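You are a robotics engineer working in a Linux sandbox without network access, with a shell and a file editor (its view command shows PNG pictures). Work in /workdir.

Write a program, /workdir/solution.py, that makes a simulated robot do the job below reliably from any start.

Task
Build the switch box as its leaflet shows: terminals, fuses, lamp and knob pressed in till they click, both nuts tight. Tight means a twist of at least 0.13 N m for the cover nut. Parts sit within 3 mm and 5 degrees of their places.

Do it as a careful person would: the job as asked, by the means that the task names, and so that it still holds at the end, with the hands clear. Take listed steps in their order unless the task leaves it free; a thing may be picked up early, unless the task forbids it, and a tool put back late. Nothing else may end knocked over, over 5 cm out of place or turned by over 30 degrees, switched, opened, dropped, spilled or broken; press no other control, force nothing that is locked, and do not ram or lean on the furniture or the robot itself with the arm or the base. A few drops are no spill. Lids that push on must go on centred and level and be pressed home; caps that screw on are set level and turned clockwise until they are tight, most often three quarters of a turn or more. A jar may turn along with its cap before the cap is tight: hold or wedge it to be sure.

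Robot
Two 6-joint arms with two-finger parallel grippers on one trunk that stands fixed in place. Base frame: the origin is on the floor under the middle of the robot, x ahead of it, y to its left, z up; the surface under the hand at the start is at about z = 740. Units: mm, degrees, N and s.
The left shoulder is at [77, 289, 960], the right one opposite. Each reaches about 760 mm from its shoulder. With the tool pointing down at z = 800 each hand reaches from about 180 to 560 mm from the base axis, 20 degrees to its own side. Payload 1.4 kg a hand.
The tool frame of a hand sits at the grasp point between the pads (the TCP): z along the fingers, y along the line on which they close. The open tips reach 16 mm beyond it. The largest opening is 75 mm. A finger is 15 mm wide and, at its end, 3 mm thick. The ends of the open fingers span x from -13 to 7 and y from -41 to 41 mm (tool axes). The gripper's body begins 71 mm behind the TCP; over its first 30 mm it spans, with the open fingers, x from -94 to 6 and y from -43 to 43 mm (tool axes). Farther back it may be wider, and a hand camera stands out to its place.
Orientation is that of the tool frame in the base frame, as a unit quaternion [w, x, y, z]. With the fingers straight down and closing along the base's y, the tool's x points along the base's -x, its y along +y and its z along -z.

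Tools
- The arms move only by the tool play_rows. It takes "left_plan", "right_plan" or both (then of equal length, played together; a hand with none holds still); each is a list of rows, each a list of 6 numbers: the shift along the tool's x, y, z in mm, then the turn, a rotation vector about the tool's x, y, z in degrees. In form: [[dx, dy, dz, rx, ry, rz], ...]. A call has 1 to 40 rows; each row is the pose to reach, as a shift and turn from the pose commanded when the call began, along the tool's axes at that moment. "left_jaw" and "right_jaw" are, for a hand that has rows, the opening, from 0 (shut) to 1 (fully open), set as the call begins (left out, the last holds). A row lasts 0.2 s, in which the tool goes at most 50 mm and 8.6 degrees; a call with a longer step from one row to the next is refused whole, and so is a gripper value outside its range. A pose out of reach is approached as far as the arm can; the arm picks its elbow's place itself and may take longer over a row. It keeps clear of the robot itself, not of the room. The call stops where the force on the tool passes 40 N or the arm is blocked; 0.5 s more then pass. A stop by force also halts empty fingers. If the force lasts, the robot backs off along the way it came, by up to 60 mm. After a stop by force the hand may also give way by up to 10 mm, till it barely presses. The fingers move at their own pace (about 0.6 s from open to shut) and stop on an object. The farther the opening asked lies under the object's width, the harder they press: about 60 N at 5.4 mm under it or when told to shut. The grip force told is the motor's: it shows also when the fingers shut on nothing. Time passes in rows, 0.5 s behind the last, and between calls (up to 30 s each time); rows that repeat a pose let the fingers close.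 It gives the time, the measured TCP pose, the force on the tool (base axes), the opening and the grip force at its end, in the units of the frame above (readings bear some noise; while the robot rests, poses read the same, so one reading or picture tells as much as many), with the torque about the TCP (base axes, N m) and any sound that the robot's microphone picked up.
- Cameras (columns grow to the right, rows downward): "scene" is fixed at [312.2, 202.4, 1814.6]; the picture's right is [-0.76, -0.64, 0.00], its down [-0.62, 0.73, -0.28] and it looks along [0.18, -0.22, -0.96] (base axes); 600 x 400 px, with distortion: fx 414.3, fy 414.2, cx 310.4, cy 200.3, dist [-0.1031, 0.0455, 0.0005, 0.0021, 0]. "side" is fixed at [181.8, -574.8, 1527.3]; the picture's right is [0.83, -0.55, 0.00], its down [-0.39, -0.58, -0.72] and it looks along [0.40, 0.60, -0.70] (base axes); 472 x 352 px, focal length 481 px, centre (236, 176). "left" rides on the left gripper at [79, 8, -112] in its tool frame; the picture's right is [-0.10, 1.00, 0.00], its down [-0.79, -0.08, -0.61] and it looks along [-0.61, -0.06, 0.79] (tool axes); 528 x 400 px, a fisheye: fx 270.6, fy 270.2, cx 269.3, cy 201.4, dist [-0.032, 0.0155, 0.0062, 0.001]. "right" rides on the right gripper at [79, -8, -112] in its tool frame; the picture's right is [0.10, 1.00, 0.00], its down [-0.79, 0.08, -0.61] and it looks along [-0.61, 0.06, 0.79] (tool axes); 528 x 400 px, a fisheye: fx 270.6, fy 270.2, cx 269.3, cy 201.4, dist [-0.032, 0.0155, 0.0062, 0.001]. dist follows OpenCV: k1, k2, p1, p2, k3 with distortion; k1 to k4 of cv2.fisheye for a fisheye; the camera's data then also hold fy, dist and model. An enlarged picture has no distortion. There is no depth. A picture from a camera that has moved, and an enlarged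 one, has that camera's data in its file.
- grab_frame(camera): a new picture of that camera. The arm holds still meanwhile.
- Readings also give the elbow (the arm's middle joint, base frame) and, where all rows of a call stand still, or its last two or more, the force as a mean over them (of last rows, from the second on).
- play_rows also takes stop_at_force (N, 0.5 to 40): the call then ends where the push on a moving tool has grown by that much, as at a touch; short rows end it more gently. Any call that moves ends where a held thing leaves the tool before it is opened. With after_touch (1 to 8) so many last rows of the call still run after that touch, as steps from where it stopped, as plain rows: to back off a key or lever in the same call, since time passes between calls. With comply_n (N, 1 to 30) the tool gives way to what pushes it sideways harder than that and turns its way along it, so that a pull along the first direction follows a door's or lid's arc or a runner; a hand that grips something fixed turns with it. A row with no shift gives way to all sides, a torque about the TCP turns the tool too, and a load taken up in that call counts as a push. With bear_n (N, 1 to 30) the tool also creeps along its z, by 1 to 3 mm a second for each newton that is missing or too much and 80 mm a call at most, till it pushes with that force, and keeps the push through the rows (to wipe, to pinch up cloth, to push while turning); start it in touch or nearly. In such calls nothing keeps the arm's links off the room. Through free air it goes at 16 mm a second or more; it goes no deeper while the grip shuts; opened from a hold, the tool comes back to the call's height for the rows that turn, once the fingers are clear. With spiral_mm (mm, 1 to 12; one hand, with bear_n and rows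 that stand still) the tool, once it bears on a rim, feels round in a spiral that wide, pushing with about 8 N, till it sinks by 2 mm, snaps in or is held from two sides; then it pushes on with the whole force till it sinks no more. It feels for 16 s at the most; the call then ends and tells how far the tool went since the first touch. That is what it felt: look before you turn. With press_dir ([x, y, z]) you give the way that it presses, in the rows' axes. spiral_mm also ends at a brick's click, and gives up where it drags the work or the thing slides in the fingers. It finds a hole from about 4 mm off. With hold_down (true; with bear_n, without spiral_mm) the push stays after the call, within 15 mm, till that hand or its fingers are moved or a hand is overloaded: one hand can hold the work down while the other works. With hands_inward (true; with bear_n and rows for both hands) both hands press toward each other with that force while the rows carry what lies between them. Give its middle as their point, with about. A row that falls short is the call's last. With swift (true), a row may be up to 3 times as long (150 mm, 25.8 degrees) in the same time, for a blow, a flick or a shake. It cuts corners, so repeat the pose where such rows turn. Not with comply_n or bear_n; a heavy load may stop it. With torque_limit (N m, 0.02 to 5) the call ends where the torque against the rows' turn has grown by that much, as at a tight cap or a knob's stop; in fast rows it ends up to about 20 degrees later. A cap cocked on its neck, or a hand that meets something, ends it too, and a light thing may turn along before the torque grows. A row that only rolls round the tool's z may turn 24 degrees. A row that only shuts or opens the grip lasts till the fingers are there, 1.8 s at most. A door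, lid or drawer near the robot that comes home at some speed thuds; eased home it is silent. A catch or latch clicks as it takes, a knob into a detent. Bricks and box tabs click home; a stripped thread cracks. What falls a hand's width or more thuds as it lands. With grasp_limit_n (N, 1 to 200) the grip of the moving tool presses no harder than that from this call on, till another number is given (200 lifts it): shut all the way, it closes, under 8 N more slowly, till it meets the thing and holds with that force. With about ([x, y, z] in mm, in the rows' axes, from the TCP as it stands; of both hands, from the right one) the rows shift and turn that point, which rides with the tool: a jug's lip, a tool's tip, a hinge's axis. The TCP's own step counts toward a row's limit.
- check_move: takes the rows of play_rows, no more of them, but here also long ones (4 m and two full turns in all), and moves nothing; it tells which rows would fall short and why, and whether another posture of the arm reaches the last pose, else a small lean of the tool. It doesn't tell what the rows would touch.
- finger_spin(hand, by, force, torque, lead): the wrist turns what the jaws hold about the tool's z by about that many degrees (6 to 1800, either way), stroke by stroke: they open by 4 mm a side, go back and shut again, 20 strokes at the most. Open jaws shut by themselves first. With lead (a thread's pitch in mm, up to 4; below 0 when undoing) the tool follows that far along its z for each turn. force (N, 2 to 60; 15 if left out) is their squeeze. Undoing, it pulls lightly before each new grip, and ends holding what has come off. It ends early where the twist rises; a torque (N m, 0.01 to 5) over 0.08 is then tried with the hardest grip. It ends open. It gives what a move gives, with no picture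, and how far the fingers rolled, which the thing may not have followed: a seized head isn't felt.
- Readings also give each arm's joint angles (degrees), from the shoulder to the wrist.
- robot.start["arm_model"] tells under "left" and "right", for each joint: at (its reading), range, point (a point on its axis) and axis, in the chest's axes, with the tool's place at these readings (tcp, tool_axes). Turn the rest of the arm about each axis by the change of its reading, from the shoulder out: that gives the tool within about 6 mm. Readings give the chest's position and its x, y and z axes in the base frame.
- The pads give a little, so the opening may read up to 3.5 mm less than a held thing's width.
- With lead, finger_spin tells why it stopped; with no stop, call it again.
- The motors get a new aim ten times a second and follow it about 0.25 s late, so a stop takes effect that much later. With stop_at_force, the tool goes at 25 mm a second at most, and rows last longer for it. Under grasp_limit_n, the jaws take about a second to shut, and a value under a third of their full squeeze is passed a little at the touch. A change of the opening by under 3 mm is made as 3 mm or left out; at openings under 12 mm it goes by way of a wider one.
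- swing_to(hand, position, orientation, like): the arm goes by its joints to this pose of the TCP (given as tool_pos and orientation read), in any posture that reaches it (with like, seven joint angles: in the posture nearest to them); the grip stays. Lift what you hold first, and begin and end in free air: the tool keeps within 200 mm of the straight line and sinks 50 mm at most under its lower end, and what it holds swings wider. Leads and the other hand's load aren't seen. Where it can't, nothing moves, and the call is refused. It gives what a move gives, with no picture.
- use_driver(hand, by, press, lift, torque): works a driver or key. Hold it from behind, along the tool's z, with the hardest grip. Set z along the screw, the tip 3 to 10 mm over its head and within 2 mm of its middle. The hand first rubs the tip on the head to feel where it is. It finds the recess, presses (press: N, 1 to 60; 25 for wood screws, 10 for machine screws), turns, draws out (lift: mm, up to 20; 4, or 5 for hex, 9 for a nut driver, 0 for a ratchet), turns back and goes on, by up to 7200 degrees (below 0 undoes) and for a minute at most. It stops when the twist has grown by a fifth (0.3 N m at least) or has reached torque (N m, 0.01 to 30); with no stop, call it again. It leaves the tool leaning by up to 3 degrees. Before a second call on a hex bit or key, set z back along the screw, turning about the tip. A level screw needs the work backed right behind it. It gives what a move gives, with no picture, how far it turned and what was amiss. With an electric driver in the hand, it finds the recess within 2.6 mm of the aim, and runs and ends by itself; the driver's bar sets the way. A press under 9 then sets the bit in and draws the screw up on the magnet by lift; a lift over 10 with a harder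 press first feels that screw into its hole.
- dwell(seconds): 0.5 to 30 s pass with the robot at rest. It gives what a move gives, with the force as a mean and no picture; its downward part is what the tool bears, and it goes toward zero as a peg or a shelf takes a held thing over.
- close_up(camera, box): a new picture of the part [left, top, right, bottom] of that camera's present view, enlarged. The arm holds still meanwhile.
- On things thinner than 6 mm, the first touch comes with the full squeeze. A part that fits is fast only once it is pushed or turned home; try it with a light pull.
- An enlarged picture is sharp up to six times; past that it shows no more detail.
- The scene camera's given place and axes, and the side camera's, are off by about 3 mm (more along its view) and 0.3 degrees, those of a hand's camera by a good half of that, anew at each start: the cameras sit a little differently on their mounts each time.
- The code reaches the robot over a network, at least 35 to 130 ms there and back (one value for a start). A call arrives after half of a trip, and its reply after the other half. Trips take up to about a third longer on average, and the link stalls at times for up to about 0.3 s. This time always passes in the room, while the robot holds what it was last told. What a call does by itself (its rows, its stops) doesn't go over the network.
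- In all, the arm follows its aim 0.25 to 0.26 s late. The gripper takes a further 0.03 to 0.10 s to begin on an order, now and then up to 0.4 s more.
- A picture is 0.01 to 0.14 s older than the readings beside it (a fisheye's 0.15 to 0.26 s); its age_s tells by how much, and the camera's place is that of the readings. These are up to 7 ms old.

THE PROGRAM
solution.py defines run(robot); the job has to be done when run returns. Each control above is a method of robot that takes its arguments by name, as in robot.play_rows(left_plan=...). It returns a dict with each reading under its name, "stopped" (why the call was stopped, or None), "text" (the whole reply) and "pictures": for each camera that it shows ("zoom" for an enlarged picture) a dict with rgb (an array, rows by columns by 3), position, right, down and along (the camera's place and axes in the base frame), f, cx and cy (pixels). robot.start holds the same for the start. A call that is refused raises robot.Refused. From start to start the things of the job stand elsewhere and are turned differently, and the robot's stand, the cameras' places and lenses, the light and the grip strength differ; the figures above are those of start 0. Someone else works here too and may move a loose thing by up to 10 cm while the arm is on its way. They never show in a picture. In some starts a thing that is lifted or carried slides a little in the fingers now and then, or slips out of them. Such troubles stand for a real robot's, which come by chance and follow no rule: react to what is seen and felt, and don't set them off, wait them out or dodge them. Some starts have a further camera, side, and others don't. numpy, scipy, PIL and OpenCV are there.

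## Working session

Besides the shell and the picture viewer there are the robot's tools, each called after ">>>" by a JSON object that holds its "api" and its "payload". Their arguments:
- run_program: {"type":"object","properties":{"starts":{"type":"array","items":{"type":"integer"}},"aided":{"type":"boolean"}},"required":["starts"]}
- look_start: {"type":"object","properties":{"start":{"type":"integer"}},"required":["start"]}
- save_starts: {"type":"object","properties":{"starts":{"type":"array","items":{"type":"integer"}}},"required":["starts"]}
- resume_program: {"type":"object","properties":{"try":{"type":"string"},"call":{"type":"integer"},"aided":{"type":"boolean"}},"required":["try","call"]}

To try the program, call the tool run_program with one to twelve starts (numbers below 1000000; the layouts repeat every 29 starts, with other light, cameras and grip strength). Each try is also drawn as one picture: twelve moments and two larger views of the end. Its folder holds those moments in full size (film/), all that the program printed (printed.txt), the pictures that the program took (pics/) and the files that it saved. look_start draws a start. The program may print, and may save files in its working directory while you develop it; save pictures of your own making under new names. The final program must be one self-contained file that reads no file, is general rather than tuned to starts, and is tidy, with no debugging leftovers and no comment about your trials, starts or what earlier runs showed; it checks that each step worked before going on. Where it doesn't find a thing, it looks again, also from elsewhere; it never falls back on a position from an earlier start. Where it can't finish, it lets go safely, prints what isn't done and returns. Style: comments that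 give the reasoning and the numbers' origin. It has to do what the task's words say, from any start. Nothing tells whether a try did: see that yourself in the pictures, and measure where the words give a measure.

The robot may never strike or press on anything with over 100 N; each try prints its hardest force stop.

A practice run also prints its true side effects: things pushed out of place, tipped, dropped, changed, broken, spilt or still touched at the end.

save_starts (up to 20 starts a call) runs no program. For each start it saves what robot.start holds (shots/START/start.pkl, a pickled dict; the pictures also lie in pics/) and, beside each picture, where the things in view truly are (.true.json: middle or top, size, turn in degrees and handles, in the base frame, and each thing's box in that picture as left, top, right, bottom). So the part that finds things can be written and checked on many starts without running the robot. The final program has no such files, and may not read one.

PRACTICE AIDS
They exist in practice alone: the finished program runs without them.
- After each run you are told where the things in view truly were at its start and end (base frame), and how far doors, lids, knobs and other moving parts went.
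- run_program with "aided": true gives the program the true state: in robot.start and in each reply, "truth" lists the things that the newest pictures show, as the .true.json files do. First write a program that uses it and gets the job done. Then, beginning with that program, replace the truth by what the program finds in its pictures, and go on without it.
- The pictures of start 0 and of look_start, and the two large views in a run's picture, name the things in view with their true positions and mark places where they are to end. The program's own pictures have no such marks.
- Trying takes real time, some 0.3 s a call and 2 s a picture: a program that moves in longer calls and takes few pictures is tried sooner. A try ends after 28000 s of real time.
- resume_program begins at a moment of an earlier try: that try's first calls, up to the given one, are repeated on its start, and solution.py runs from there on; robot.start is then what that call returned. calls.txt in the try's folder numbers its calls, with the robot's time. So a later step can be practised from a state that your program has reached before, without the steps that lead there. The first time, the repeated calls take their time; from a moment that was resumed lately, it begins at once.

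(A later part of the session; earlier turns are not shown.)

```bash
cd /workdir; sed -n 290,560p lib/hands.py
```

```text
        trace('laid', miss, arm.force)
        self.release()
        part.T = shift(-miss[:3] * [1, 1, 0]) @ move.end

    def put_back(self):
        """Sets the part down where it was taken, however it sits in the fingers now."""
        points = apply(self.taken_at @ self.grip, self.part.kind.shape.skin)
        T = shift(Z * max(0, (self.bench.floor(points, self.part) - points[:, 2]).max() - 1)) @ self.taken_at
        self.hover(T)
        self.arm.go(T, 30)
        self.release()

    def withdraw(self):
        """Leaves off whatever was going on, with the fingers empty, and parks."""
        arm = self.arm
        if self.part and (self.part.seated or arm.opening < 5):
            self.release()
        elif self.clearance(arm.tool(), arm.opening) < 20:
            self.relax()
            self.rise()
        if self.part:
            self.put_back()
        self.park()

    # Seating

    def land(self, seat, end, aside):
        """Lines the part up over `end` (box's frame), a little aside, and lowers it past the first touch.

        Returns the tool's pose when the part is home and the part's foot in the tool's frame, or None if the arm
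        would not stand where it should."""
        arm, bench = self.arm, self.bench

        def poised():
            foot = apply(self.grip, self.part.kind.foot)
            return arm.raised(bench.box @ shift(aside + Z * seat.entry) @ end @ inv(self.grip), foot, seat.gap), foot
        for _ in range(3):
            self.sight((bench.box @ end)[:3, 3])
            if norm(arm.miss(*poised())[:3]) < 6:
                break
            arm.go(poised()[0])
        self.check_grip()
        above, foot = poised()
        if norm(arm.miss(above, foot)[3:]) > 8 or arm.settle(above, foot, seat.within, 7) > 2.5:
            return None
        arm.play(arm.lowering(seat.gap + 7 - arm.miss(above, foot)[2], foot))
        bench.doubt = 2.0
        trace('landed', aside, arm.miss(bench.box @ end @ inv(self.grip), foot), arm.force, arm.q)
        return bench.box @ shift(aside) @ end @ inv(self.grip), foot

    def press(self, home, point, force, height=0.0):
        """Presses down toward a height over the pose `home`. Returns the height that a point of the tool gets to."""
        self.arm.ramp(self.arm.pressing(shift(Z * height) @ home, point, force), 3)
        trace('press', force, self.arm.miss(home, point), self.arm.force, self.arm.sounds)
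        return FLEX * force - self.arm.miss(home, point)[2]

    def back_off(self, seat, home, foot, more=0):
        """Draws the part up off its seat so gently that one that has caught keeps the hand down. Returns its height."""
        self.relax()
        self.arm.go(self.arm.raised(shift(Z * seat.entry) @ home, foot, seat.gap + more), 25)
        trace('backed off', -self.arm.miss(home, foot)[2], self.arm.force, self.arm.sounds)
        return -self.arm.miss(home, foot)[2]

    def enter(self, seat, end):
        """Gets the part started on its seat, trying a little to each side in turn, and slides it as far as it goes."""
        arm, landing, deep = self.arm, None, seat.entry - 1.8
        # A picture errs most along the line of sight.
        step = 1.5 * unit((end - end @ inv(self.grip) @ arm.mount)[:3, 3] * [1, 1, 0]) if seat.tight is None else 0.5 * seat.tight
        steps = [0, 1, -1, 0, 2, -2, 3, -3, 1, -1]
        for _ in range(len(steps)):
            if not landing:
                self.carry(self.bench.box @ end)
            arm.sounds.clear()
            landing = self.land(seat, end, steps[0] * step)
            if not landing:
                self.rise()
                continue
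            (home, foot), steps = landing, steps[1:]
            height = -arm.miss(home, foot)[2]
            # A chamfer may need a push to guide the part in.
            for force in (2, 7) if seat.fastening == 'click' else (2,):
                if height > deep:
                    height = self.press(home, foot, force, seat.entry - 2)
            if height > deep or norm(arm.miss(home, foot)[:2]) > 5:
                height = self.back_off(seat, home, foot)
            if height < deep:
                if height > seat.loose + 3:
                    arm.go(shift(Z * seat.loose) @ home, 25)
                    trace('slid', arm.miss(home, foot), arm.force)
                # If a steady push does not take a part down to its catch, it stands beside its seat.
                if (seat.fastening != 'click' or self.press(home, foot, STEADY_PUSH) < seat.loose or self.clicked()
                        or self.back_off(seat, home, foot) < deep):
                    return home, foot
        raise Mishap('the %s does not go in' % self.part.name)

    def press_home(self, seat, home, point):
        """Presses a part home; one that is to click, harder and harder till it does."""
        if seat.fastening != 'click':
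            self.press(home, point, 5)
            return
        pushing = False
        for force in itertools.takewhile(lambda _: not self.clicked(), CLICK_FORCES):
            try:
                if not pushing:
                    self.press(home, point, STEADY_PUSH)
                pushing = True
                if not self.clicked():
                    self.arm.pulse(force - STEADY_PUSH, point)
                    trace('press', force, self.arm.miss(home, point), self.arm.force, self.arm.sounds)
            except Blocked:
                pushing = False     # the robot ends a hard push by itself, which may well have been enough
                trace('press', force, 'BLOCKED', self.arm.sounds)

    def clicked(self):
        return any('snap' in sound for sound in self.arm.sounds)

    def insert(self, seat, move):
        """Puts the part on its seat, presses it home and leaves it there."""
        part, end = self.part, inv(self.bench.box) @ move.end
        if seat.fastening == 'thread':
            end = seat.T @ turn(Z * np.mean(self.stroke_ends(seat, move)))
        home, foot = self.enter(seat, end)
        part.T, part.seated = self.bench.box @ end, True
        move.end = part.T
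        self.press_home(seat, home, foot)
        part.fast = seat.fastening == 'push' or seat.fastening == 'click' and self.clicked()
        # A part that has not clicked may stand askew and would fall over, so it is better taken anew.
        # After the robot's own stops, the hand's aim may be several mm off.
        if seat.fastening == 'click' and not part.fast and part.stops < 2 and self.back_off(seat, home, foot, 8) > seat.entry:
            part.T, part.seated, part.stops = None, False, part.stops + 1
            raise Mishap('the %s does not click' % part.name)
        self.release()

    def inspect(self, part, seat, move, repeat):
        """Looks how a seated part stands, from where the hand seated it or from other sides. Returns its height."""
        spot = part.T[:3, 3]
        joints = [self.arm.joints(self.arm.lifted(frame(move.end[:3, :3], spot) @ move.grasp, LIFT))]
        # From straight above, a picture hardly tells the height.
        joints = joints * int(self.slant(spot, joints[0]) > 22) + self.vantages(spot, (200, 240), (40, 25))
        for q in np.roll(joints, -(repeat // 3), axis=0):
            if np.abs(q - self.arm.q).max() > 12:
                self.travel(q)
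            part.seated = part.kind is not COVER        # the cover is not to be checked against itself
            try:
                self.sight(part.T[:3, 3])
            except Mishap:
                continue
            finally:
                part.seated = True
            home = part.kind.nearest_twin(self.bench.box @ seat.T, part.T)
            # One picture can't tell a height from a shift toward the camera; but the seat leaves little room to shift.
            fit = self.refit(part, [shift(Z * share * seat.entry) @ home for share in (0, 0.5)], (0.3, 3, 0.7, 1.5))
            off = untwist(inv(home) @ fit.T)
            trace('INSPECT', part.name, off, fit.found)
            if fit.found > 0.35 and norm(off[:2]) < 3:
                # The cover's holes have some play on the studs, about as much as a picture errs.
                part.T = home @ twist(off * [0.5, 0.5, 0, 0, 0, 0.5 * (not part.kind.round)])
                return off[2]
        part.seated = part.fast = False
        raise Mishap('the %s is not on its seat' % part.name)

    def push(self, part, seat, T, height):
        """Presses a part home that stands `height` mm over its seat, with the shut fingers at about the pose T."""
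        arm = self.arm
        self.hover(T, 0)
        self.sight(part.T[:3, 3])
        home = shift(apply(part.T, part.kind.crown) - apply(T, TIP_EDGE)) @ T
        above = arm.raised(shift(Z * max(height, 0)) @ home, TIP_EDGE, 5)
        arm.go(above)
        arm.settle(above, TIP_EDGE, (1.2, 3, 3, 5), 4)
        arm.sounds.clear()
        arm.play(arm.lowering(9 - arm.miss(above, TIP_EDGE)[2], TIP_EDGE))
        self.bench.doubt = 2.0
        self.press_home(seat, home, TIP_EDGE)
        self.relax()
        self.rise()
        part.fast = part.fast or seat.fastening == 'push' or self.clicked()

    # Screwing

    def stroke_ends(self, seat, move):
        """The nut's yaws between which the arm can follow it, held by the move's grasp, and keep clear."""
        T = self.bench.box @ seat.T
        start, span = (value[0] for value in strokes(self.arm, T, move.grasp[None]))
        ends = []
        for sense in (1, -1):
            yaws = start - span / 2 + sense * np.arange(0, min(span / 2 - 3, 81), 8)
            clear = itertools.takewhile(lambda yaw: self.reachable(T @ turn(Z * yaw) @ move.grasp, move.width + NUT_ROOM, move.part, 1.5), yaws)
            ends.append([yaws[0], *clear][-1])
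        return ends

    def screw(self, nut, seat, move, height):
        """Turns a nut down that stands `height` mm over its seat, and tightens it.

        It is run down by a grip so light that the fingers slip on it before the box would turn along."""
        arm, bench = self.arm, self.bench
        first, last = self.stroke_ends(seat, move)
        foot, opening, bias = apply(inv(move.grasp), NUT.foot), move.width + NUT_ROOM, np.zeros(3)
        if first - last < 30:
            raise Mishap('there is no room to turn the nut')

        def pose(yaw, offset=(0, 0, 0)):
            return shift(offset) @ bench.box @ shift(Z * (max(height, 0) + 0.5)) @ seat.T @ turn(Z * yaw) @ move.grasp

        def sweep(start, end, step, offset=np.zeros(3)):
            share = np.linspace(0, 1, int(abs(end - start) / step) + 3)[1:]
            share = share / 2 + (1 - np.cos(np.pi * share)) / 4
            return [arm.joints(pose(start + (end - start) * s, offset * s)) for s in share]
        height, self.width = min(height - 0.5, seat.loose), move.width
        self.hover(pose(first), opening)
        self.sight(nut.T[:3, 3])
        arm.go(pose(first, Z * 14))
        arm.settle(pose(first, Z * 14), foot, (1.5, 4, 2, 5), 3)
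        arm.go(pose(first), 25)
        for count in itertools.count(1):
            if norm(arm.miss(pose(first), foot)[:3]) > 3:
                arm.settle(pose(first), foot, (2, 2, 3, 8), 3)
            bench.doubt = 2.0
            if height > 0.3:
                arm.load = -5, foot
                arm.follow([arm.q] * 4 + sweep(first, last, 12), 0, rests=2, swift=True, grasp_limit_n=LIGHT_GRIP)
                trace('stroke', count, height, arm.miss(pose(last), foot), arm.torque, arm.force, arm.opening, arm.squeeze)
                # Fingers that slip round the nut also slide down it.
                height = min(height, 0 if height < 2 and arm.miss(pose(last), foot)[2] > 6 else np.inf)
            else:
                stop = self.tighten(nut, move, first - last)
                if stop is not None:
                    # One stop may have another cause; a tight nut stops a second stroke too, as it begins.
                    nut.fast, nut.stops = nut.stops > 0 and stop < 25, nut.stops + 1
                    self.release()
                    return
                self.part, arm.load = None, (0, None)
                self.relax()
            held, arm.load = self.holding(), (0, None)
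            height -= PITCH * (first - last) / 360
            # The quick way back ends a little off, and always alike.
            arm.follow([arm.q] * 2 + sweep(last, first, 16, bias), opening, swift=True)
            bias = np.clip(bias + 0.4 * arm.miss(pose(first), foot)[:3], -5, 5)
            trace('back', arm.miss(pose(first), foot), bias)
            if not held:
                raise Mishap('the fingers miss the nut')
            if height < -1:
                self.rise()
                return
            if count % 5 == 0 or height <= 0.3:
                self.sight(nut.T[:3, 3])

    def tighten(self, nut, move, span):
        """One slow stroke with the hardest grip, pressing so that the box stays. Returns where it stops, if it does."""
        arm, foot = self.arm, apply(inv(move.grasp), NUT.foot)
        arm.jaws(0, grasp_limit_n=HARDEST_GRIP)
        if not self.holding():
            raise Mishap('the fingers miss the nut')
        self.part, self.grip, start = nut, inv(move.grasp), arm.tool()
        arm.load = -12, foot
        arm.follow([arm.q], rests=1)
        try:
            arm.follow([arm.joints(turn(-Z * degrees, apply(start, foot)) @ start) for degrees in np.arange(4, span, 4)],
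                       torque_limit=TIGHTENING)
        except Blocked as stop:
            trace('tighten stop', stop, arm.torque, arm.force, arm.squeeze, arm.miss(start, foot), arm.sounds)
            if 'torque' not in str(stop) or not self.holding():
                raise
            return arm.miss(start)[5]
        trace('tighten free', arm.torque, arm.force, arm.squeeze, arm.miss(start, foot), arm.sounds)
        return None
```

```bash
cd /workdir; cat lib/things.py
```

```text
from arm import *

# ----------------------------------------------------------------------------------------------------
# The parts and the bench
# ----------------------------------------------------------------------------------------------------

UPRIGHT, ON_SIDE, ON_END, UPSIDE_DOWN, ON_COLLAR = (turn(v) for v in (0 * X, 90 * X, 90 * Y, 180 * X, 53 * X))
BOARD_TOP = 752.0       # the table's height, as the task gives it, and the board's thickness


class Kind:
    """A kind of part: its shape, the ways it lies, those it may be laid down in, and how it can be gripped.

    A grip is the line on which the fingers close, the point between them, the part's width there and, if not all will
    do, the fingers' leans round that line. The first `seating` grips leave the fingers room at the part's seat."""

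    def __init__(self, name, shape, lies, rests, grips, seating, likeness, weight=0.0):
        self.name, self.shape, self.weight = name, shape, weight
        self.lies, self.rests = ([shift(-Z * apply(T, shape.corners)[:, 2].min()) @ T for T in ways]
                                 for ways in (lies, rests))
        self.twins = np.array([turn(Z * 360 * k / likeness) for k in range(likeness)])     # turns that don't show
        self.round = likeness > 2
        self.radius = norm(shape.corners).max()
        self.foot, self.crown = shape.low[2] * Z, np.r_[grips[0][1][:2], shape.high[2]]
        grasps = []
        for k, (line, point, width, *leans) in enumerate(grips):
            closings = (line, -line) if line[2] or likeness == 1 else (line,)
            for lean, depth, closing in itertools.product(leans or range(0, 360, 5), (1.5, 4, 7, 10), closings):
                along = rot(line * lean) @ (X if line[2] else -Z)
                G = frame(np.c_[np.cross(closing, along), closing, along], point + (depth - TIP) * along)
                if shape.distance(apply(G, SKIN + SKIN_OPENING * width)).min() > 0:
                    grasps.append((G, width, depth, k < seating))
        self.grasps, self.widths, self.depths, self.seats_by = (np.array(v) for v in zip(*grasps))

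    def up(self, T):
        """The direction of the part at T that would be straight up in the lie that it is nearest to."""
        ups = np.vstack([(T @ self.twins)[:, :3, :3] @ lie[2, :3] for lie in (UPRIGHT, *self.lies)])
        return ups[ups[:, 2].argmax()]

    def nearest_twin(self, T, like):
        """The pose that looks the same as T and is turned least from `like`."""
        if self.round:
            side = inv(T) @ like
            return T @ turn(Z * np.degrees(np.arctan2(side[1, 0] - side[0, 1], side[0, 0] + side[1, 1])))
        return min(T @ self.twins, key=lambda twin: norm(rvec(inv(like) @ twin)))


EVERY_WAY = (ON_SIDE, UPRIGHT, UPSIDE_DOWN, ON_END)
# Leaning fingers keep off the next terminal on the rail only if they grip high and off the middle.
TERMINAL = Kind('terminal', terminal_shape(), EVERY_WAY, (UPRIGHT, ON_SIDE),
                [(X, 3 * Z, 40), (X, 8 * Z, 40), (X, 10 * Z - 4 * Y, 40, *range(-55, -15, 5)), (Y, 4 * Z, 14), (Z, 3 * Z, 22)], 3, 2)
FUSE = Kind('fuse', fuse_shape(), (ON_SIDE, UPSIDE_DOWN, ON_END), (ON_SIDE, ON_END),
            [(X, 5 * Z, 42), (Y, 6 * Z, 18), (Z, 5 * Z, 18)], 2, 2)
GROMMET = Kind('grommet', grommet_shape(), (UPRIGHT, ON_SIDE, UPSIDE_DOWN, ON_END), (UPRIGHT, ON_SIDE),
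               [(Y, 4 * Z, 13), (X, 0 * Z, 28), (Z, 0 * Z, 25)], 1, 2)
NUT = Kind('nut', nut_shape(), (UPRIGHT, UPSIDE_DOWN, ON_SIDE, ON_COLLAR), (UPRIGHT, UPSIDE_DOWN, ON_SIDE),
           [(X, 2.5 * Z, 21.4)], 1, 24)
KNOB = Kind('knob', knob_shape(), (UPRIGHT, UPSIDE_DOWN, ON_SIDE), (UPRIGHT, UPSIDE_DOWN, ON_SIDE),
            [(X, 0 * Z, 27.4)], 1, 24)
LAMP = Kind('lamp', lamp_shape(), (UPRIGHT, ON_SIDE), (UPRIGHT,), [(X, 10 * Z, 17.5)], 1, 24)
COVER = Kind('cover', cover_shape(), (UPRIGHT,), (), [(Y, np.array([10, 0, 15.0]), 60)], 1, 1, 2.1)


class Part:
    """A part and its pose (None while that is unknown).

    It is `seated` once it has entered its seat, `fast` once it has clicked or is tight, and `done` once it is seen home."""

    def __init__(self, name, kind, tone, T=None):
        self.name, self.kind, self.tone, self.T = name, kind, tone, T
        self.seated = self.fast = self.done = False
        # How often the fingers have missed it since they last moved it, have shoved it, and have met a stop with it.
        self.misses = self.shoves = self.stops = 0


class Seat:
    """Where a part belongs, in the box's frame, and how it gets there.

    It is lined up `gap` mm over its first touch, which is `entry` mm over the seat, to `within` (see Arm.settle);
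    if it has play only one way, it is `tight` across that. It then slides freely down to `loose` mm over the seat,
    and is made fast by a 'click', by its 'thread' or by a light 'push'."""

    def __init__(self, p, fastening, entry, loose, tight=None, within=(0.6, 2.5, 1.2, 1.2), gap=4.0):
        self.T, self.fastening, self.entry, self.loose = shift(p), fastening, entry, loose
        self.tight, self.within, self.gap = tight, within, gap


class Bench:
    """Where everything is. The box stands loose on the board, and is in `doubt` by some mm after a touch."""

    def __init__(self, parts, board=None, box=None):
        self.parts, self.board, self.box, self.doubt = parts, board, box, 0.3
        self.ghosts = []        # kinds and places of parts that were not there when a hand came for them
        self.cover = next(part for part in parts if part.kind is COVER)

    def at(self, x, y, z):
        return self.board @ shift((x, y, z))

    def landmark(self):
        """The shape that tells best where the box is, and its pose."""
        return (COVER.shape, self.cover.T) if self.cover.seated else (BOX, self.box)

    def move_box(self, old, new):
        """Moves the box, with all that is in it, on the level as a landmark has moved."""
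        change = shift((new - old)[:3, 3] * [1, 1, 0]) @ turn(Z * rvec(new @ inv(old))[2], old[:3, 3])
        self.box, self.doubt = change @ self.box, 0.3
        for part in self.parts:
            if part.seated:
                part.T = change @ part.T

    def vacant(self, spot):
        return all(norm(spot - part.T[:3, 3]) > 9 for part in self.parts if part.T is not None)

    def solids(self, but=None):
        """The things that must not be touched and those that had better not be, as shapes with their poses."""
        fixed, loose = [(BOX, self.box), (FIXTURES, self.board)], [(SURROUNDINGS, self.board)]
        for part in self.parts:
            if part is not but and part.T is not None:
                (fixed if part.seated or part.kind is COVER else loose).append((part.kind.shape, part.T))
        return fixed, loose

    def floor(self, points, but=None):
        """The height of the fixed things under each point."""
        fixed = [(GROUND, self.board)] + self.solids(but)[0]
        return np.max([shape.top(apply(inv(T), points)) + T[2, 3] for shape, T in fixed], axis=0)

    def clearance(self, points, but=None, doubt=0.0):
        """How far points, each in `doubt` by so many mm, keep from the ground, fixed things and loose ones."""
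        doubt = doubt + np.zeros(len(points))
        gaps = []
        for group in ([(GROUND, self.board)], *self.solids(but)):
            gap = 25.0
            for shape, T in group:
                local = (points - T[:3, 3]) @ T[:3, :3]
                near = ((local > shape.low - gap) & (local < shape.high + gap)).all(axis=1)
                if near.any():
                    gap = min(gap, (shape.distance(local[near]) - doubt[near]).min())
            gaps.append(gap)
        return gaps

    def gripper_clearance(self, T, openings, but=None):
        """The same for the gripper at T. A degree's error in its lean puts its far ends in doubt."""
        points = np.vstack([apply(T, SKIN + SKIN_OPENING * opening) for opening in openings])
        low = points[:, 2] < self.box[2, 3] + 110
        return self.clearance(points[low], but, np.tile(0.017 * norm(SKIN - TIP * Z), len(openings))[low])

    def free_spots(self, part, count=12):
        """Places on the board with room to lay a part down, well apart; roomy ones near the robot come first."""
        ring = np.array([(0, 0, 10), *[rot(Z * a) @ (r, 0, 10) for a in range(0, 360, 30) for r in (12, 25)]])
        grid = np.array(list(itertools.product(range(-130, 120, 20), range(-290, 291, 20), [0])))
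        points = apply(self.board, (grid[:, None] + ring).reshape(-1, 3))
        room = np.full(len(points), 40.0)
        for shape, T in sum(self.solids(part), []):
            local = apply(inv(T), points)
            near = ((local > shape.low - 40) & (local < shape.high + 40)).all(axis=1)
            room[near] = np.minimum(room[near], shape.distance(local[near]))
        room = room.reshape(len(grid), -1).min(axis=1)
        worth, spots = np.where(room > 10, 100 + room - 0.15 * grid[:, 0], 0), []
        while len(spots) < count and worth.max() > 0:
            spots.append(grid[worth.argmax()])
            worth[norm(grid - spots[-1]) < 65] = 0
        return [self.at(*spot) for spot in spots]

    def stands(self, kind):
        """The poses in which the board's fixtures hold this kind of part."""
        if kind is FUSE:
            return [self.at(x, y, NEST_TOP + 4) for x, y in NESTS]
        return [self.at(*LAMP_RING, 16)] if kind is LAMP else []

    def free_nests(self, part):
        nests = self.stands(FUSE) if part.kind is FUSE else []
        return [T for T in nests if self.clearance(apply(T, FUSE.shape.skin), part)[2] > 5]


# ----------------------------------------------------------------------------------------------------
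# Planning: which hand takes a part how, and where it is laid down to be taken anew
# ----------------------------------------------------------------------------------------------------

LIFT = 55.0             # takes a part's foot from the box's floor over its rim
PICK_ROOM, RELEASE_ROOM = (14.0, 7.0), (14.0, 9.0, 5.0)     # how much wider than a part the fingers come, and leave
SHOVE_OPENING = 12.0    # no part passes between the fingers
TIP_EDGE = np.array([FINGER_FRONT, 0, TIP])     # where shut fingers that lean outward touch first
LAST_RESORT = 20.0      # a cost above that of any other chain of moves


class Move:
    """A part is taken at `start` and put at `end`.

    The tool is at `grasp` in the part's frame, and its fingers come `room` mm wider than the part."""

    def __init__(self, arm, part, index, start, end, room, last):
        self.arm, self.part, self.index, self.start, self.end = arm, part, index, start, end
        self.grasp, self.width, self.room, self.last = part.kind.grasps[index], part.kind.widths[index], room, last
        self.nested = part.kind is FUSE and end[2, 2] > 0.9 and not last


def shortfall(value, enough, least):
    """A cost that grows from 0 where a value is `enough` to 1 at its `least`, and bars anything below."""
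    return np.where(value < least, np.inf, np.clip((enough - value) / (enough - least), 0, 1) ** 2)


class Place:
    """A place where a part may lie: the `poses` that look alike there, and the `costs` of holding it in them."""

    def __init__(self, poses, costs, rooms, toll, rise):
        self.poses, self.costs, self.rooms, self.toll, self.rise = poses, costs, rooms, toll, rise
        self.checked = np.zeros(costs.shape[2], bool)       # the grasps whose collisions are in the costs


class Planner:
    """Finds the cheapest chain of moves that takes a part to its seat.

    A move costs 1, and more with little room for the joints or the gripper. Reach is worked out for every
    place and grasp at once; collisions, which take longer, only for the places that a best chain uses."""

    def __init__(self, bench, arms, part):
        self.bench, self.arms, self.part, self.kind, self.lows = bench, arms, part, part.kind, {}

    def place(self, T, floor, rooms, toll=np.inf, rise=0.0):
        """A place with its costs by arm, pose and grasp, as if nothing but a level floor were in the way."""
        kind, poses = self.kind, T @ self.kind.twins
        tools = poses[:, None] @ kind.grasps
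        key = (poses[:, 2] - [0, 0, 0, floor]).round(2).tobytes()
        if key not in self.lows:
            up = tools[..., 2, :3]
            self.lows[key] = (up @ SKIN_HULL.T).min(axis=-1) + tools[..., 2, 3] - floor - np.abs(up[..., 1]) * kind.widths / 2
        open_to = (self.lows[key] > 0) & (tools[..., 2, 2] < -0.35)
        costs = np.full((len(self.arms), *open_to.shape), np.inf, np.float32)
        for cost, arm in zip(costs, self.arms):
            room = arm.room(shift(Z * rise) @ tools[open_to])
            cost[open_to] = 0.8 * shortfall(room, 9, 1.5) + 0.1 * (1 + tools[open_to][:, 2, 2])
        return Place(poses, costs, rooms, toll, rise)

    def crowd_cost(self, place, pose, g):
        """The cost of the gripper's nearness to other things, with the best of the place's openings."""
        T, width, options = place.poses[pose] @ self.kind.grasps[g], self.kind.widths[g], []
        for k, room in enumerate(place.rooms):
            opening = min(width + room, FULL_OPENING)
            ground, fixed, loose = self.bench.gripper_clearance(T, [opening, width], self.part)
            # To graze a fixed thing is worse than three moves more, and to jostle a loose one is the last resort.
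            options.append((0.3 * shortfall(ground, 3, 0.3) + 3 * shortfall(fixed, 5, -3) + 3 * (fixed < 0.3)
                            + 15 * shortfall(loose, 4, -15) + LAST_RESORT * (loose < -2) + 0.3 * k, room))
            if options[0][0] < 0.3:
                break
        cost, room = min(options)
        # A finger can slide closely past a neighbour only once the seat guides the part.
        if place.rise and fixed < 1.5:
            cost += 3 * (self.bench.gripper_clearance(shift(Z * 0.8 * place.rise) @ T, [width], self.part)[1] < 1.5)
        return cost, room

    def add_crowding(self, place, wanted):
        """Adds the collisions' costs for each wanted grasp's most promising poses, and bars its others."""
        costs = place.costs
        for g in np.flatnonzero(wanted & ~place.checked & np.isfinite(costs).any(axis=(0, 1))):
            best = np.full(len(self.arms), np.inf)
            for rank, pose in enumerate(np.argsort(costs[:, :, g].min(axis=0))):
                if rank < 30 and (costs[:, pose, g] < best - 0.03).any():
                    costs[:, pose, g] += self.crowd_cost(place, pose, g)[0]
                    best = np.minimum(best, costs[:, pose, g])
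                else:
                    costs[:, pose, g] = np.inf
        place.checked |= wanted

    def stops(self):
        """The poses in which the part can be laid down on the way, each with a toll for how shaky it is."""
        yaws = [turn(Z * a) for a in range(0, 360, 30)]
        stops = [(T, 0.2) for T in self.bench.free_nests(self.part)]
        for spot, rest in itertools.product(self.bench.free_spots(self.part), self.kind.rests):
            level = abs(rest[2, 2]) > 0.9
            stops += [(spot @ yaw @ rest, 0.1 if rest[2, 3] < 15 else 0.6)
                      for yaw in (yaws if not level else yaws[:1] if self.kind.round else yaws[:6])]
        return stops

    def goal(self, seat):
        """The seat as a place. Upright fingers press best, the camera should see the part, and a nut needs long strokes."""
        kind, T = self.kind, self.bench.box @ seat.T
        place = self.place(T, self.bench.box[2, 3], RELEASE_ROOM[-1:], rise=seat.entry)
        place.costs += np.where(kind.seats_by, 0.5 * (1 + kind.grasps[:, 2, 2]), np.inf)
        eyes = (inv(self.bench.box) @ place.poses[:, None] @ kind.grasps @ self.arms[0].mount)[..., :3, 3] + Z * seat.entry
        place.costs += 0.7 * BOX.hides(eyes.reshape(-1, 3), apply(seat.T, Z * seat.entry)).reshape(eyes.shape[:2])
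        for cost, arm in zip(place.costs, self.arms) if seat.fastening == 'thread' else ():
            start, span = strokes(arm, T, kind.grasps)
            middles = shift(Z * seat.entry) @ T @ np.array([turn(Z * yaw) for yaw in start - span / 2]) @ kind.grasps
            cost += shortfall(span, 200, 60) + shortfall(arm.room(middles), 9, 1.5)
        return place

    def plan(self, seat, avoid):
        """The cost and the chain of moves to the seat, if any. Holds (arm, grasp) to `avoid` are those that have failed."""
        kind, top = self.kind, self.bench.box[2, 3]
        fees = np.tile(1 + 0.25 * shortfall(kind.depths, 9, 0), (len(self.arms), 1))
        for arm, g in avoid:
            fees[self.arms.index(arm)] += 0.6 * self.like(g) * (kind.widths == kind.widths[g])
        places = [self.place(self.part.T, top - BOARD, PICK_ROOM), self.goal(seat)]
        cost, chain = self.search(places, fees.ravel())
        if cost > 2.3:          # two moves cost at least that
            places += [self.place(T, top, PICK_ROOM[:1], toll) for T, toll in self.stops()]
            cost, chain = self.search(places, fees.ravel())
        return cost, [self.move(places[a], hold, places[b], b == 1) for a, hold, b in chain]

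    def like(self, g):
        """Which grasps come from about the same side as this one."""
        return norm(self.kind.grasps[:, :3, 2] - self.kind.grasps[g, :3, 2]) < 0.2

    def search(self, places, fees):
        """The cheapest chain whose collisions have all been looked into, and its cost."""
        table = np.array([place.costs.min(axis=1).ravel() for place in places])
        while True:
            cost, chain = self.cheapest(table, fees, np.array([place.toll for place in places]))
            used = [(p, hold % len(self.kind.grasps)) for a, hold, b in chain for p in (a, b)]
            if all(places[p].checked[g] for p, g in used):
                return cost, chain
            for p, g in used:
                if not places[p].checked[g]:
                    self.add_crowding(places[p], self.like(g))
                    table[p] = places[p].costs.min(axis=1).ravel()

    @staticmethod
    def cheapest(table, fees, tolls):
        """Links (place, hold, place) from place 0 to place 1, given each place's cost for each hold."""
        holds, stages, best = table[0] + fees, [], (np.inf, [])
        for length in range(1, 6):
            ends = holds + table[1]
            if ends.min() < best[0]:
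                chain, hold, place = [], ends.argmin(), 1
                for came_from, brought_by in reversed(stages):
                    chain.insert(0, (came_from[hold], hold, place))
                    place = came_from[hold]
                    hold = brought_by[place]
                best = ends.min(), [(0, hold, place)] + chain
            if best[0] < length + 1.1:
                break
            laid = table + holds.astype(np.float32)
            taken = table + (laid.min(axis=1) + tolls).astype(np.float32)[:, None]
            stages.append((taken.argmin(axis=0), laid.argmin(axis=1)))
            holds = taken.min(axis=0) + fees
        return best

    def move(self, source, hold, goal, last):
        side, g = divmod(hold, len(self.kind.grasps))
        start, end = (place.costs[side, :, g].argmin() for place in (source, goal))
        room = self.crowd_cost(source, start, g)[1]
        move = Move(self.arms[side], self.part, g, source.poses[start], goal.poses[end], room, last)
        move.costs = (source.costs[side, :, g].min(), goal.costs[side, :, g].min())
        return move


def best_shove(bench, arms, part):
    """How to shove a part that is hard to get at into the open and toward the robot.

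    Returns the arm and the tool's first and last pose, or None."""
    shape, middle = part.kind.shape, part.T[:3, 3]
    skin, fingers = apply(part.T, shape.skin), SKIN + SKIN_OPENING * SHOVE_OPENING
    least = np.minimum(bench.clearance(skin, part), 4) - 1.5
    bases, ways = np.array([BASE[arm.hand] for arm in arms]), []
    for way in (rot(Z * a) @ X for a in range(0, 360, 15)):
        for length in range(10, 91, 10):
            gaps = bench.clearance(skin + way * length, part)
            # The part has to slide on as it lies, and not tumble off the board.
            if (gaps < least).any() or gaps[0] > least[0] + 3:
                break
            nearer = norm(middle - bases).min() - norm(middle + way * length - bases).min()
            ways += [(min(nearer, 55) + min(gaps[1:]) + 0.1 * length, length, way)] if length >= 30 else []
    for _, length, way in sorted(ways, key=lambda option: -option[0])[:30]:
        options = []
        for arm, lean, yaw in itertools.product(arms, (15, 30, 38, 45), range(-90, 91, 30)):
            R = pointing((0, 0, 0), heading(middle - BASE[arm.hand]), lean) @ turn(Z * yaw)
            low = apply(R, fingers)[:, 2].min()
            T = shift(np.r_[middle[:2], max(skin[:, 2].min() + 4, middle[2] - 4) - low] - apply(R, TIP * Z) * [1, 1, 0]) @ R
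            for back in range(16, 61, 4) if arm.room(T) > 1.5 else ():
                start, end = shift(-way * back) @ T, shift(way * (length - back + 8)) @ T
                if shape.distance(apply(inv(part.T) @ start, fingers)).min() > 5:
                    gaps = np.min([bench.gripper_clearance(between(start, end, share), [SHOVE_OPENING], part)
                                   for share in np.linspace(0, 1, 5)], axis=0)
                    # Fingers that go abreast keep the part from turning aside.
                    options.append((shortfall(min(arm.room(start), arm.room(end)), 9, 1.5) + shortfall(min(gaps), 5, 0.5)
                                    + abs(R[:3, 1] @ way), arm, start, end))
                    break
        best = min(options, key=lambda option: option[0], default=[np.inf])
        if best[0] < np.inf:
            return best[1:]
    return None


def best_push(bench, arms, part):
    """The arm, and the pose of its tool, in which the shut fingers press on a seated part with the least give."""
    crown, options = apply(part.T, part.kind.crown), []
    for arm, lean, yaw in itertools.product(arms, range(5, 56, 5), range(-60, 61, 20)):
        R = pointing((0, 0, 0), heading(crown - BASE[arm.hand]) + yaw, lean)
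        T = shift(crown - apply(R, TIP_EDGE)) @ R
        if arm.room(T) > 1.5:
            q = arm.joints(T)
            give = norm(jacobian(arm.hand, q, TIP_EDGE)[:3] @ arm.loading(-Z, TIP_EDGE, q=q))      # 4 to 8 mm for each N
            crowding = 3 * shortfall(min(bench.gripper_clearance(T, [0], part)), 6, -1)
            options.append((give / 3 + shortfall(arm.room(T), 9, 1.5) + crowding, arm, T))
    best = min(options, key=lambda option: option[0], default=[np.inf])
    return best[1:] if best[0] < np.inf else None


def strokes(arm, seat, grasps):
    """For each grasp of a nut on its stud, the longest clockwise stroke that the arm can follow: start, degrees."""
    yaws = np.arange(180, -180, -6)
    T = (seat @ np.array([turn(Z * yaw) for yaw in yaws]))[:, None] @ grasps
    follows = arm.room(T) > 4
    run, longest, last = np.zeros((3, len(grasps)))
    for k in range(2 * len(yaws)):
        run = (run + 1) * follows[k % len(yaws)]
        last, longest = np.where(run > longest, k, last), np.maximum(run, longest)
    return 180 - 6 * (last - longest + 1), 6 * (longest - 1)
```

```bash
cd /workdir; cat lib/arm.py
```

```text
from vision import *

# ----------------------------------------------------------------------------------------------------
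# An arm: moving its soft, sticky joints, and knowing where its tool truly is
# ----------------------------------------------------------------------------------------------------

# These were measured on the arms. A sliding joint trails its aim by LEAD (rows: going down, going up),
# and by LAG seconds of its speed; a joint at rest starts only when the aim leads by KICK more, and it
# comes to rest within about SCATTER of where it should.
LEAD = np.array([[-0.33, -1.45, -0.85, -0.75, -0.68, -0.55], [0.3, 1.15, 0.6, 0.7, 0.65, 0.55]])
KICK = np.array([0.03, 0.35, 0.25, 0.15, 0.2, 0.15])
SCATTER = np.array([0.09, 0.2, 0.25, 0.18, 0.1, 0.1])
LAG = np.array([0, 0, 0, 0.13, 0.13, 0.1])
STIFFNESS = np.array([80, 78, 76, 10, 10, 10.0])        # N m a radian
FLEX = 0.13                                             # mm that the tool seems to sink for each N it pushes
BACKLASH = 0.17                                         # play between a motor and its link, to each side
ROW_TIME, ROW_SHIFT, ROW_TURN, MOST_ROWS = 0.2, 48.0, 8.3, 40
FULL_OPENING = 75.0

# How the true tool differs from the readings: each unknown's usual value and its deviation, as measured on the arms.
UNKNOWNS = {'offset': ([0] * 6, [3.0] * 6),             # of the joints' zeros
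            'sag': ([0, 0.04, 0.06, 0.33, 0.88, 0], [0.01, 0.05, 0.06, 0.15, 0.25, 0.01]),      # for each N m of weight
            'slack': ([-0.2, -0.1, -0.04, -0.04, -0.1, -0.07], [0.08, 0.06, 0.06, 0.06, 0.1, 0.1]),
            'stand': ([0, 0, 0, 0, -1, 0], [20, 20, 20, 0.3, 0.5, 0.15]),       # against the box as first seen
            'local': ([0] * 6, [0.5, 0.5, 0.5, 0.1, 0.1, 0.1]),                 # what is left; it fades as the arm moves
            'mount': ([0] * 6, [1.8, 1.8, 3, 0.25, 0.2, 0.2])}                  # of the camera on the gripper
OFFSET, SAG, SLACK, STAND, LOCAL, MOUNT = (slice(6 * i, 6 * i + 6) for i in range(6))
USUAL, DEVIATION = np.hstack([np.array(pair, float) for pair in UNKNOWNS.values()])


class Blocked(Exception):
    """The robot stopped a move by itself."""


def read_pose(reply, hand):
    w, x, y, z = reply[hand + '_orientation']
    return frame(Rotation.from_quat([x, y, z, w]).as_matrix(), reply[hand + '_tool_pos'])


class Arm:
    def __init__(self, robot, hand):
        self.robot, self.hand = robot, hand
        self.lens = robot.start['pictures'][hand]
        self.mount = inv(read_pose(robot.start, hand)) @ camera_frame(self.lens)
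        self.lead = LEAD.copy()
        self.x, self.P = USUAL.copy(), np.diag(DEVIATION ** 2)
        self.q, self.slack, self.sounds, self.load = None, np.zeros(6), [], (0, None)
        self.take(robot.start)
        self.aim, self.aim_known = self.q.copy(), False
        # The errors add up so that, in the first posture, the fingertips are within some 5 mm of where they are read.
        H = self.slopes(lambda x: self.tool(x=x)[:3, 3])
        gain = self.P @ H.T @ np.linalg.inv(H @ self.P @ H.T + 5 ** 2 * np.eye(3))
        self.x, self.P = self.x + gain @ (fk(hand, self.q) - self.tool())[:3, 3], self.P - gain @ H @ self.P

    # Readings

    def take(self, reply):
        """Takes in a reply's readings. The joints are read to 0.1 degrees; the tool's place is finer."""
        j, m = reply[self.hand + '_joint angles'], SIDE[self.hand]
        q = np.array([-m * j[0], j[1], j[3], j[4], m * (j[5] - 90), m * j[6]])
        J = jacobian(self.hand, q)[:3]
        q = q + J.T @ np.linalg.solve(J @ J.T + 9 * np.eye(3), reply[self.hand + '_tool_pos'] - fk(self.hand, q)[:3, 3])
        if self.q is not None:
            self.slack = np.clip(self.slack + (q - self.q) / BACKLASH, -1, 1)
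            kept = np.exp(-norm(jacobian(self.hand, q) @ (q - self.q) * [1, 1, 1, 4, 4, 4]) / 250)
            self.x[LOCAL] *= kept
            self.P[LOCAL] *= kept
            self.P[:, LOCAL] *= kept
            self.P[LOCAL, LOCAL] += np.diag((1 - kept ** 2) * DEVIATION[LOCAL] ** 2)
        self.q, self.reply = q, reply
        self.opening, self.squeeze = reply[self.hand + '_gripper_width'], reply[self.hand + '_gripper_force']
        self.force, self.torque = np.array(reply[self.hand + '_force']), np.array(reply[self.hand + '_wrist_torque'])
        self.sounds += [line for line in reply['text'].splitlines() if line.startswith('heard')]

    def errors(self, q, x):
        return x[OFFSET] + x[SAG] * weight_torques(self.hand, q) + x[SLACK] * self.slack

    def tool(self, q=None, x=None):
        """The true pose of the tool at the joint readings q."""
        q, x = self.q if q is None else q, self.x if x is None else x
        return self.stand(x) @ fk(self.hand, q + self.errors(q, x)) @ twist(x[LOCAL])

    def stand(self, x):
        return shift(x[STAND][:3]) @ turn(x[STAND][3:], BASE[self.hand])

    def camera(self, q=None, x=None):
        return self.tool(q, x) @ self.mount @ twist((self.x if x is None else x)[MOUNT])

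    def joints(self, T):
        """The joint readings at which the tool truly is at T. For an array of poses the sag is taken as now."""
        q = ik(self.hand, inv(self.stand(self.x)) @ T @ inv(twist(self.x[LOCAL])))
        return q - self.errors(q - self.errors(q, self.x) if q.ndim == 1 else self.q, self.x)

    def slopes(self, function):
        """How a function of the unknowns changes with each of them."""
        here = function(self.x)
        return np.array([(function(self.x + 0.01 * e) - here) / 0.01 for e in np.eye(len(self.x))]).T

    def room(self, T):
        """The joints' room at the tool poses T. The elbow may truly be straighter than it reads."""
        return np.min([joint_room(self.joints(T)), joint_room(ik(self.hand, T) * [0, 0, 1, 0, 0, 0]), trunk_room(T)], axis=0)

    def lifted(self, T, height):
        """The pose so high over T, leaning outward by as much as it takes to keep the joints' room."""
        axis = unit(np.cross(T[:3, 3] - BASE[self.hand], Z))
        poses = shift(Z * height) @ np.array([turn(axis * lean, T[:3, 3]) for lean in np.linspace(0, height / 8, 8)]) @ T
        return poses[np.minimum(self.room(poses), min(self.room(T), 8)).argmax()]

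    # Seeing

    def look(self, points, margin=0):
        """An enlarged picture that shows these points, and spans at least `margin` pixels to each side."""
        box = zoom_box(self.lens, apply(inv(self.camera()), points), margin)
        picture = self.robot.close_up(camera=self.hand, box=box)['pictures']['zoom']
        return View(picture, self.camera(), [(gripper_shape(round(self.opening)), self.tool(), 1.5)])

    def learn(self, view, shape, T, on_hand=False, play=0.15):
        """Corrects the arm's errors by a shape whose pose is known, in the room or on the hand (a Kalman step).

        The shape may have so many mm of `play` on the level. Returns the pose that it is seen in, if it is."""
        def seen(x):
            return inv(self.mount @ twist(x[MOUNT]) if on_hand else self.camera(x=x)) @ T
        back, before = inv(seen(self.x)), self.x.copy()
        H = self.slopes(lambda x: untwist(back @ seen(x)))
        spread = H @ self.P @ H.T + np.diag([play, play, 0.15, 0.06, 0.06, 0.4 * play]) ** 2
        prior = view.T @ seen(self.x)
        doubt = 2.5 * np.sqrt(np.diag(spread))
        reach, swivel = norm(doubt[:3]) * view.f / norm(seen(self.x)[:3, 3]), int(doubt[3:].max() / 2)
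        starts = search(view, shape, prior, min(reach, 130), 2 * np.arange(-swivel, swivel + 1), 4) if reach > 12 else [prior]
        fit = max((Fit([view], shape, start, spread, prior=prior) for start in starts), key=lambda f: f.found)
        trace('learn', self.hand, len(starts), fit.count, fit.found, fit.strain, fit.change, view=view, items=[(shape, fit.T)])
        if fit.found < 0.45 or fit.count < 40 or fit.strain > 60:
            return None
        gain = self.P @ H.T @ np.linalg.inv(spread)
        for _ in range(3):
            self.x = before + gain @ (fit.change - untwist(back @ seen(self.x)) + H @ (self.x - before))
        self.P -= gain @ (spread - fit.spread) @ gain.T
        return self.camera() @ inv(view.T) @ fit.T

    # Moving

    def play(self, aims, opening=None, **options):
        """Plays a list of joint aims as rows, splitting steps that are too long for a row."""
        poses = [fk(self.hand, self.aim)]
        for a, b in zip([self.aim, *aims], aims):
            step = untwist(inv(poses[-1]) @ fk(self.hand, b))
            n = int(1.05 * max(norm(step[:3]) / ROW_SHIFT, norm(step[3:]) / ROW_TURN) / (3 if 'swift' in options else 1)) + 1
            poses += [fk(self.hand, a + (b - a) * (i + 1) / n) for i in range(n)]
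        if opening is not None:
            options[self.hand + '_jaw'] = float(np.clip(opening / FULL_OPENING, 0, 1))
        self.aim = np.array(aims[-1])
        while len(poses) > 1:
            # A call's rows turn by less than half a turn, so that their rotation vectors run on smoothly.
            rows = (untwist(inv(poses[0]) @ T) for T in poses[1:1 + MOST_ROWS])
            rows = [row.tolist() for row in itertools.takewhile(lambda row: norm(row[3:]) < 155, rows)]
            poses = poses[len(rows):]
            self.take(self.robot.play_rows(**{self.hand + '_plan': rows}, **options))
            trace('    play', self.hand[0], len(rows), self.q, self.aim - self.q, self.force, self.opening, self.reply['stopped'] or '')
            if self.reply['stopped']:
                self.aim, self.aim_known = self.q.copy(), False
                raise Blocked(self.reply['stopped'])

    def swing(self, q):
        """A move by the robot's own planner, after which the aim is known exactly."""
        T = fk(self.hand, q)
        x, y, z, w = Rotation.from_matrix(T[:3, :3]).as_quat()
        self.take(self.robot.swing_to(hand=self.hand, position=T[:3, 3].tolist(), orientation=[w, x, y, z]))
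        self.aim, self.aim_known = np.array(q), not self.reply['stopped']

    def bearing(self, q):
        """How far the joints' aims have to lead to bear the load in the hand."""
        weight, middle = self.load
        return self.loading(Z * weight, middle, q=q) if weight else np.zeros(6)

    def leading(self, path):
        """The aims that take the joints along a path (a point a row), with friction, lag and load allowed for."""
        lead = np.clip(self.aim - self.q - self.bearing(self.q), *self.lead)
        aims, last, sense = [], self.q, np.zeros(6)
        for q in path:
            moves = np.abs(q - last) > 0.08
            now = np.where(moves, np.sign(q - last), sense)
            lead = np.where(moves, np.where(q > last, *self.lead[::-1]), lead)
            aims.append(np.where(moves, q, last) + lead + moves * (q - last) * LAG / ROW_TIME
                        + (now != sense) * now * KICK / 2 + self.bearing(q))
            last, sense = np.where(moves, q, last), now
        return aims

    def follow(self, path, opening=None, rests=3, **options):
        """Goes along a path of joint readings. Three rows of rest let the arm stand still in the next picture."""
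        before, path = self.q, list(path) + [path[-1]] * rests
        self.play(self.leading(path), opening, **options)
        # A joint that has slid some way shows its friction.
        lead, slid = self.aim - self.q - self.bearing(self.q), self.q - before
        for k, sense in enumerate((-1, 1)):
            shows = (sense * slid > 2) & (np.abs(lead - self.lead[k]) < 0.6) & (rests == 3)
            self.lead[k] += 0.12 * shows * (lead - self.lead[k])
        trace('  lead', np.where(np.abs(slid) > 2, lead, np.nan), self.load[0])

    def line(self, T, speed=40.0):
        """The path that takes the tool straight to T, at `speed` mm a second and slower toward its end."""
        here = self.tool()
        step = untwist(inv(here) @ T)
        n = int(max(norm(step[:3]), 5 * norm(step[3:])) / speed / ROW_TIME * 1.3) + 1
        return [self.joints(between(here, T, np.sin(np.pi / 2 * (i + 1) / n))) for i in range(n)]

    def go(self, T, speed=40.0, opening=None, rests=3):
        self.follow(self.line(T, speed), opening, rests)

    def miss(self, T, point=(0, 0, 0)):
        """What is missing till the tool is at T: the shift of a point of it and the turn, in the base's axes."""
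        here = self.tool()
        return np.r_[apply(T, point) - apply(here, point), rvec(T @ inv(here))]

    def settle(self, T, point=(0, 0, 0), within=(0.7, 2.0, 1.2, 1.2), tries=5):
        """Trims the tool's pose till a point of it is `within` T: sideways, in height, in lean and in turn.

        A joint lands only roughly where it is sent, so each trim moves just those joints that gain by it.
        The sideways miss is taken as it will be once the shoulder has made up for the miss in height.
        Returns the miss that is left, in multiples of `within`."""
        kicks = np.array([KICK, KICK])      # going down, going up
        for attempt in range(tries + 1):
            J = jacobian(self.hand, self.q, point)
            measure = np.eye(6)
            measure[:2, 2] = -J[:2, 1] / J[2, 1]
            measure /= np.array(within)[[0, 0, 1, 2, 2, 3], None]
            miss = measure @ self.miss(T, point)
            trace('  settle', attempt, miss)
            worst = max(norm(miss[:2]), abs(miss[2]), norm(miss[3:5]), abs(miss[5]))
            if worst < 1 + 0.08 * attempt or attempt == tries:
                return worst
            best = (np.inf, None)
            for used in np.array(list(itertools.product((0, 1), repeat=6))[1:]):
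                A = measure @ J * used
                step = np.linalg.solve(A.T @ A + 0.15 * np.eye(6), A.T @ miss)
                left = norm(miss - A @ step) ** 2 + ((A * SCATTER) ** 2).sum()
                best = min(best, (left, step), key=lambda option: option[0])
            step, sense, before = best[1], np.sign(best[1]), self.q
            aim = self.slack_aim() + step + sense * self.friction()
            self.play([aim + sense * np.where(sense > 0, *kicks[::-1]), aim, aim])
            # A joint that bears much weight sticks harder, so its kick grows till it moves.
            went, size = sense * (self.q - before), np.abs(step)
            more = 0.3 * (went < 0.3 * size - 0.02) - 0.2 * (went > size + 0.25)
            kicks = np.clip(kicks + more * [sense < 0, sense > 0], KICK, 1)
            trace('   trim', step, self.q - before)

    def slack_aim(self):
        """The aim at which no joint strains against its friction, so that none creeps."""
        return self.q + self.lead.mean(axis=0) + self.bearing(self.q)

    def friction(self):
        return np.ptp(self.lead, axis=0) / 2

    def raised(self, T, point, height):
        """The pose from which the shoulder alone lowers a point of the tool by `height` to where it is at T."""
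        q = self.joints(T)
        return self.tool(q + np.eye(6)[1] * height / jacobian(self.hand, q, point)[2, 1])

    def lowering(self, height, point):
        """Aims that lower a point of the tool by the shoulder alone: the other joints stick, and add no error."""
        step = -height / jacobian(self.hand, self.q, point)[2, 1]
        return [self.slack_aim() + np.eye(6)[1] * (self.friction() + share * step) for share in (0.5, 0.8, 1, 1, 1)]

    def loading(self, force, point=(0, 0, 0), torque=(0, 0, 0), q=None):
        """How far the joints' aims have to lead for the tool to push with `force` at a point and to twist."""
        J = jacobian(self.hand, self.q if q is None else q, point)
        return np.degrees((np.degrees(J[:3]).T @ force / 1000 + J[3:].T @ torque) / STIFFNESS)

    def pressing(self, T, point, force):
        """The aim at which the tool, being at T, pushes down through one of its points with `force`."""
        return self.slack_aim() + self.joints(T) - self.q + self.loading(-Z * force, point) + np.eye(6)[1] * self.friction()

    def ramp(self, aim, rows):
        self.play([*np.linspace(self.aim, aim, rows + 1)[1:], aim])

    def pulse(self, force, point):
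        """Pushes down by `force` harder for half a second. Kept up, so long a lead of the aim counts as a blocked arm."""
        self.play([self.aim + self.loading(-Z * force, point)] * 3 + [self.aim] * 2)

    def jaws(self, opening, **options):
        self.play([self.aim], opening, **options)
```

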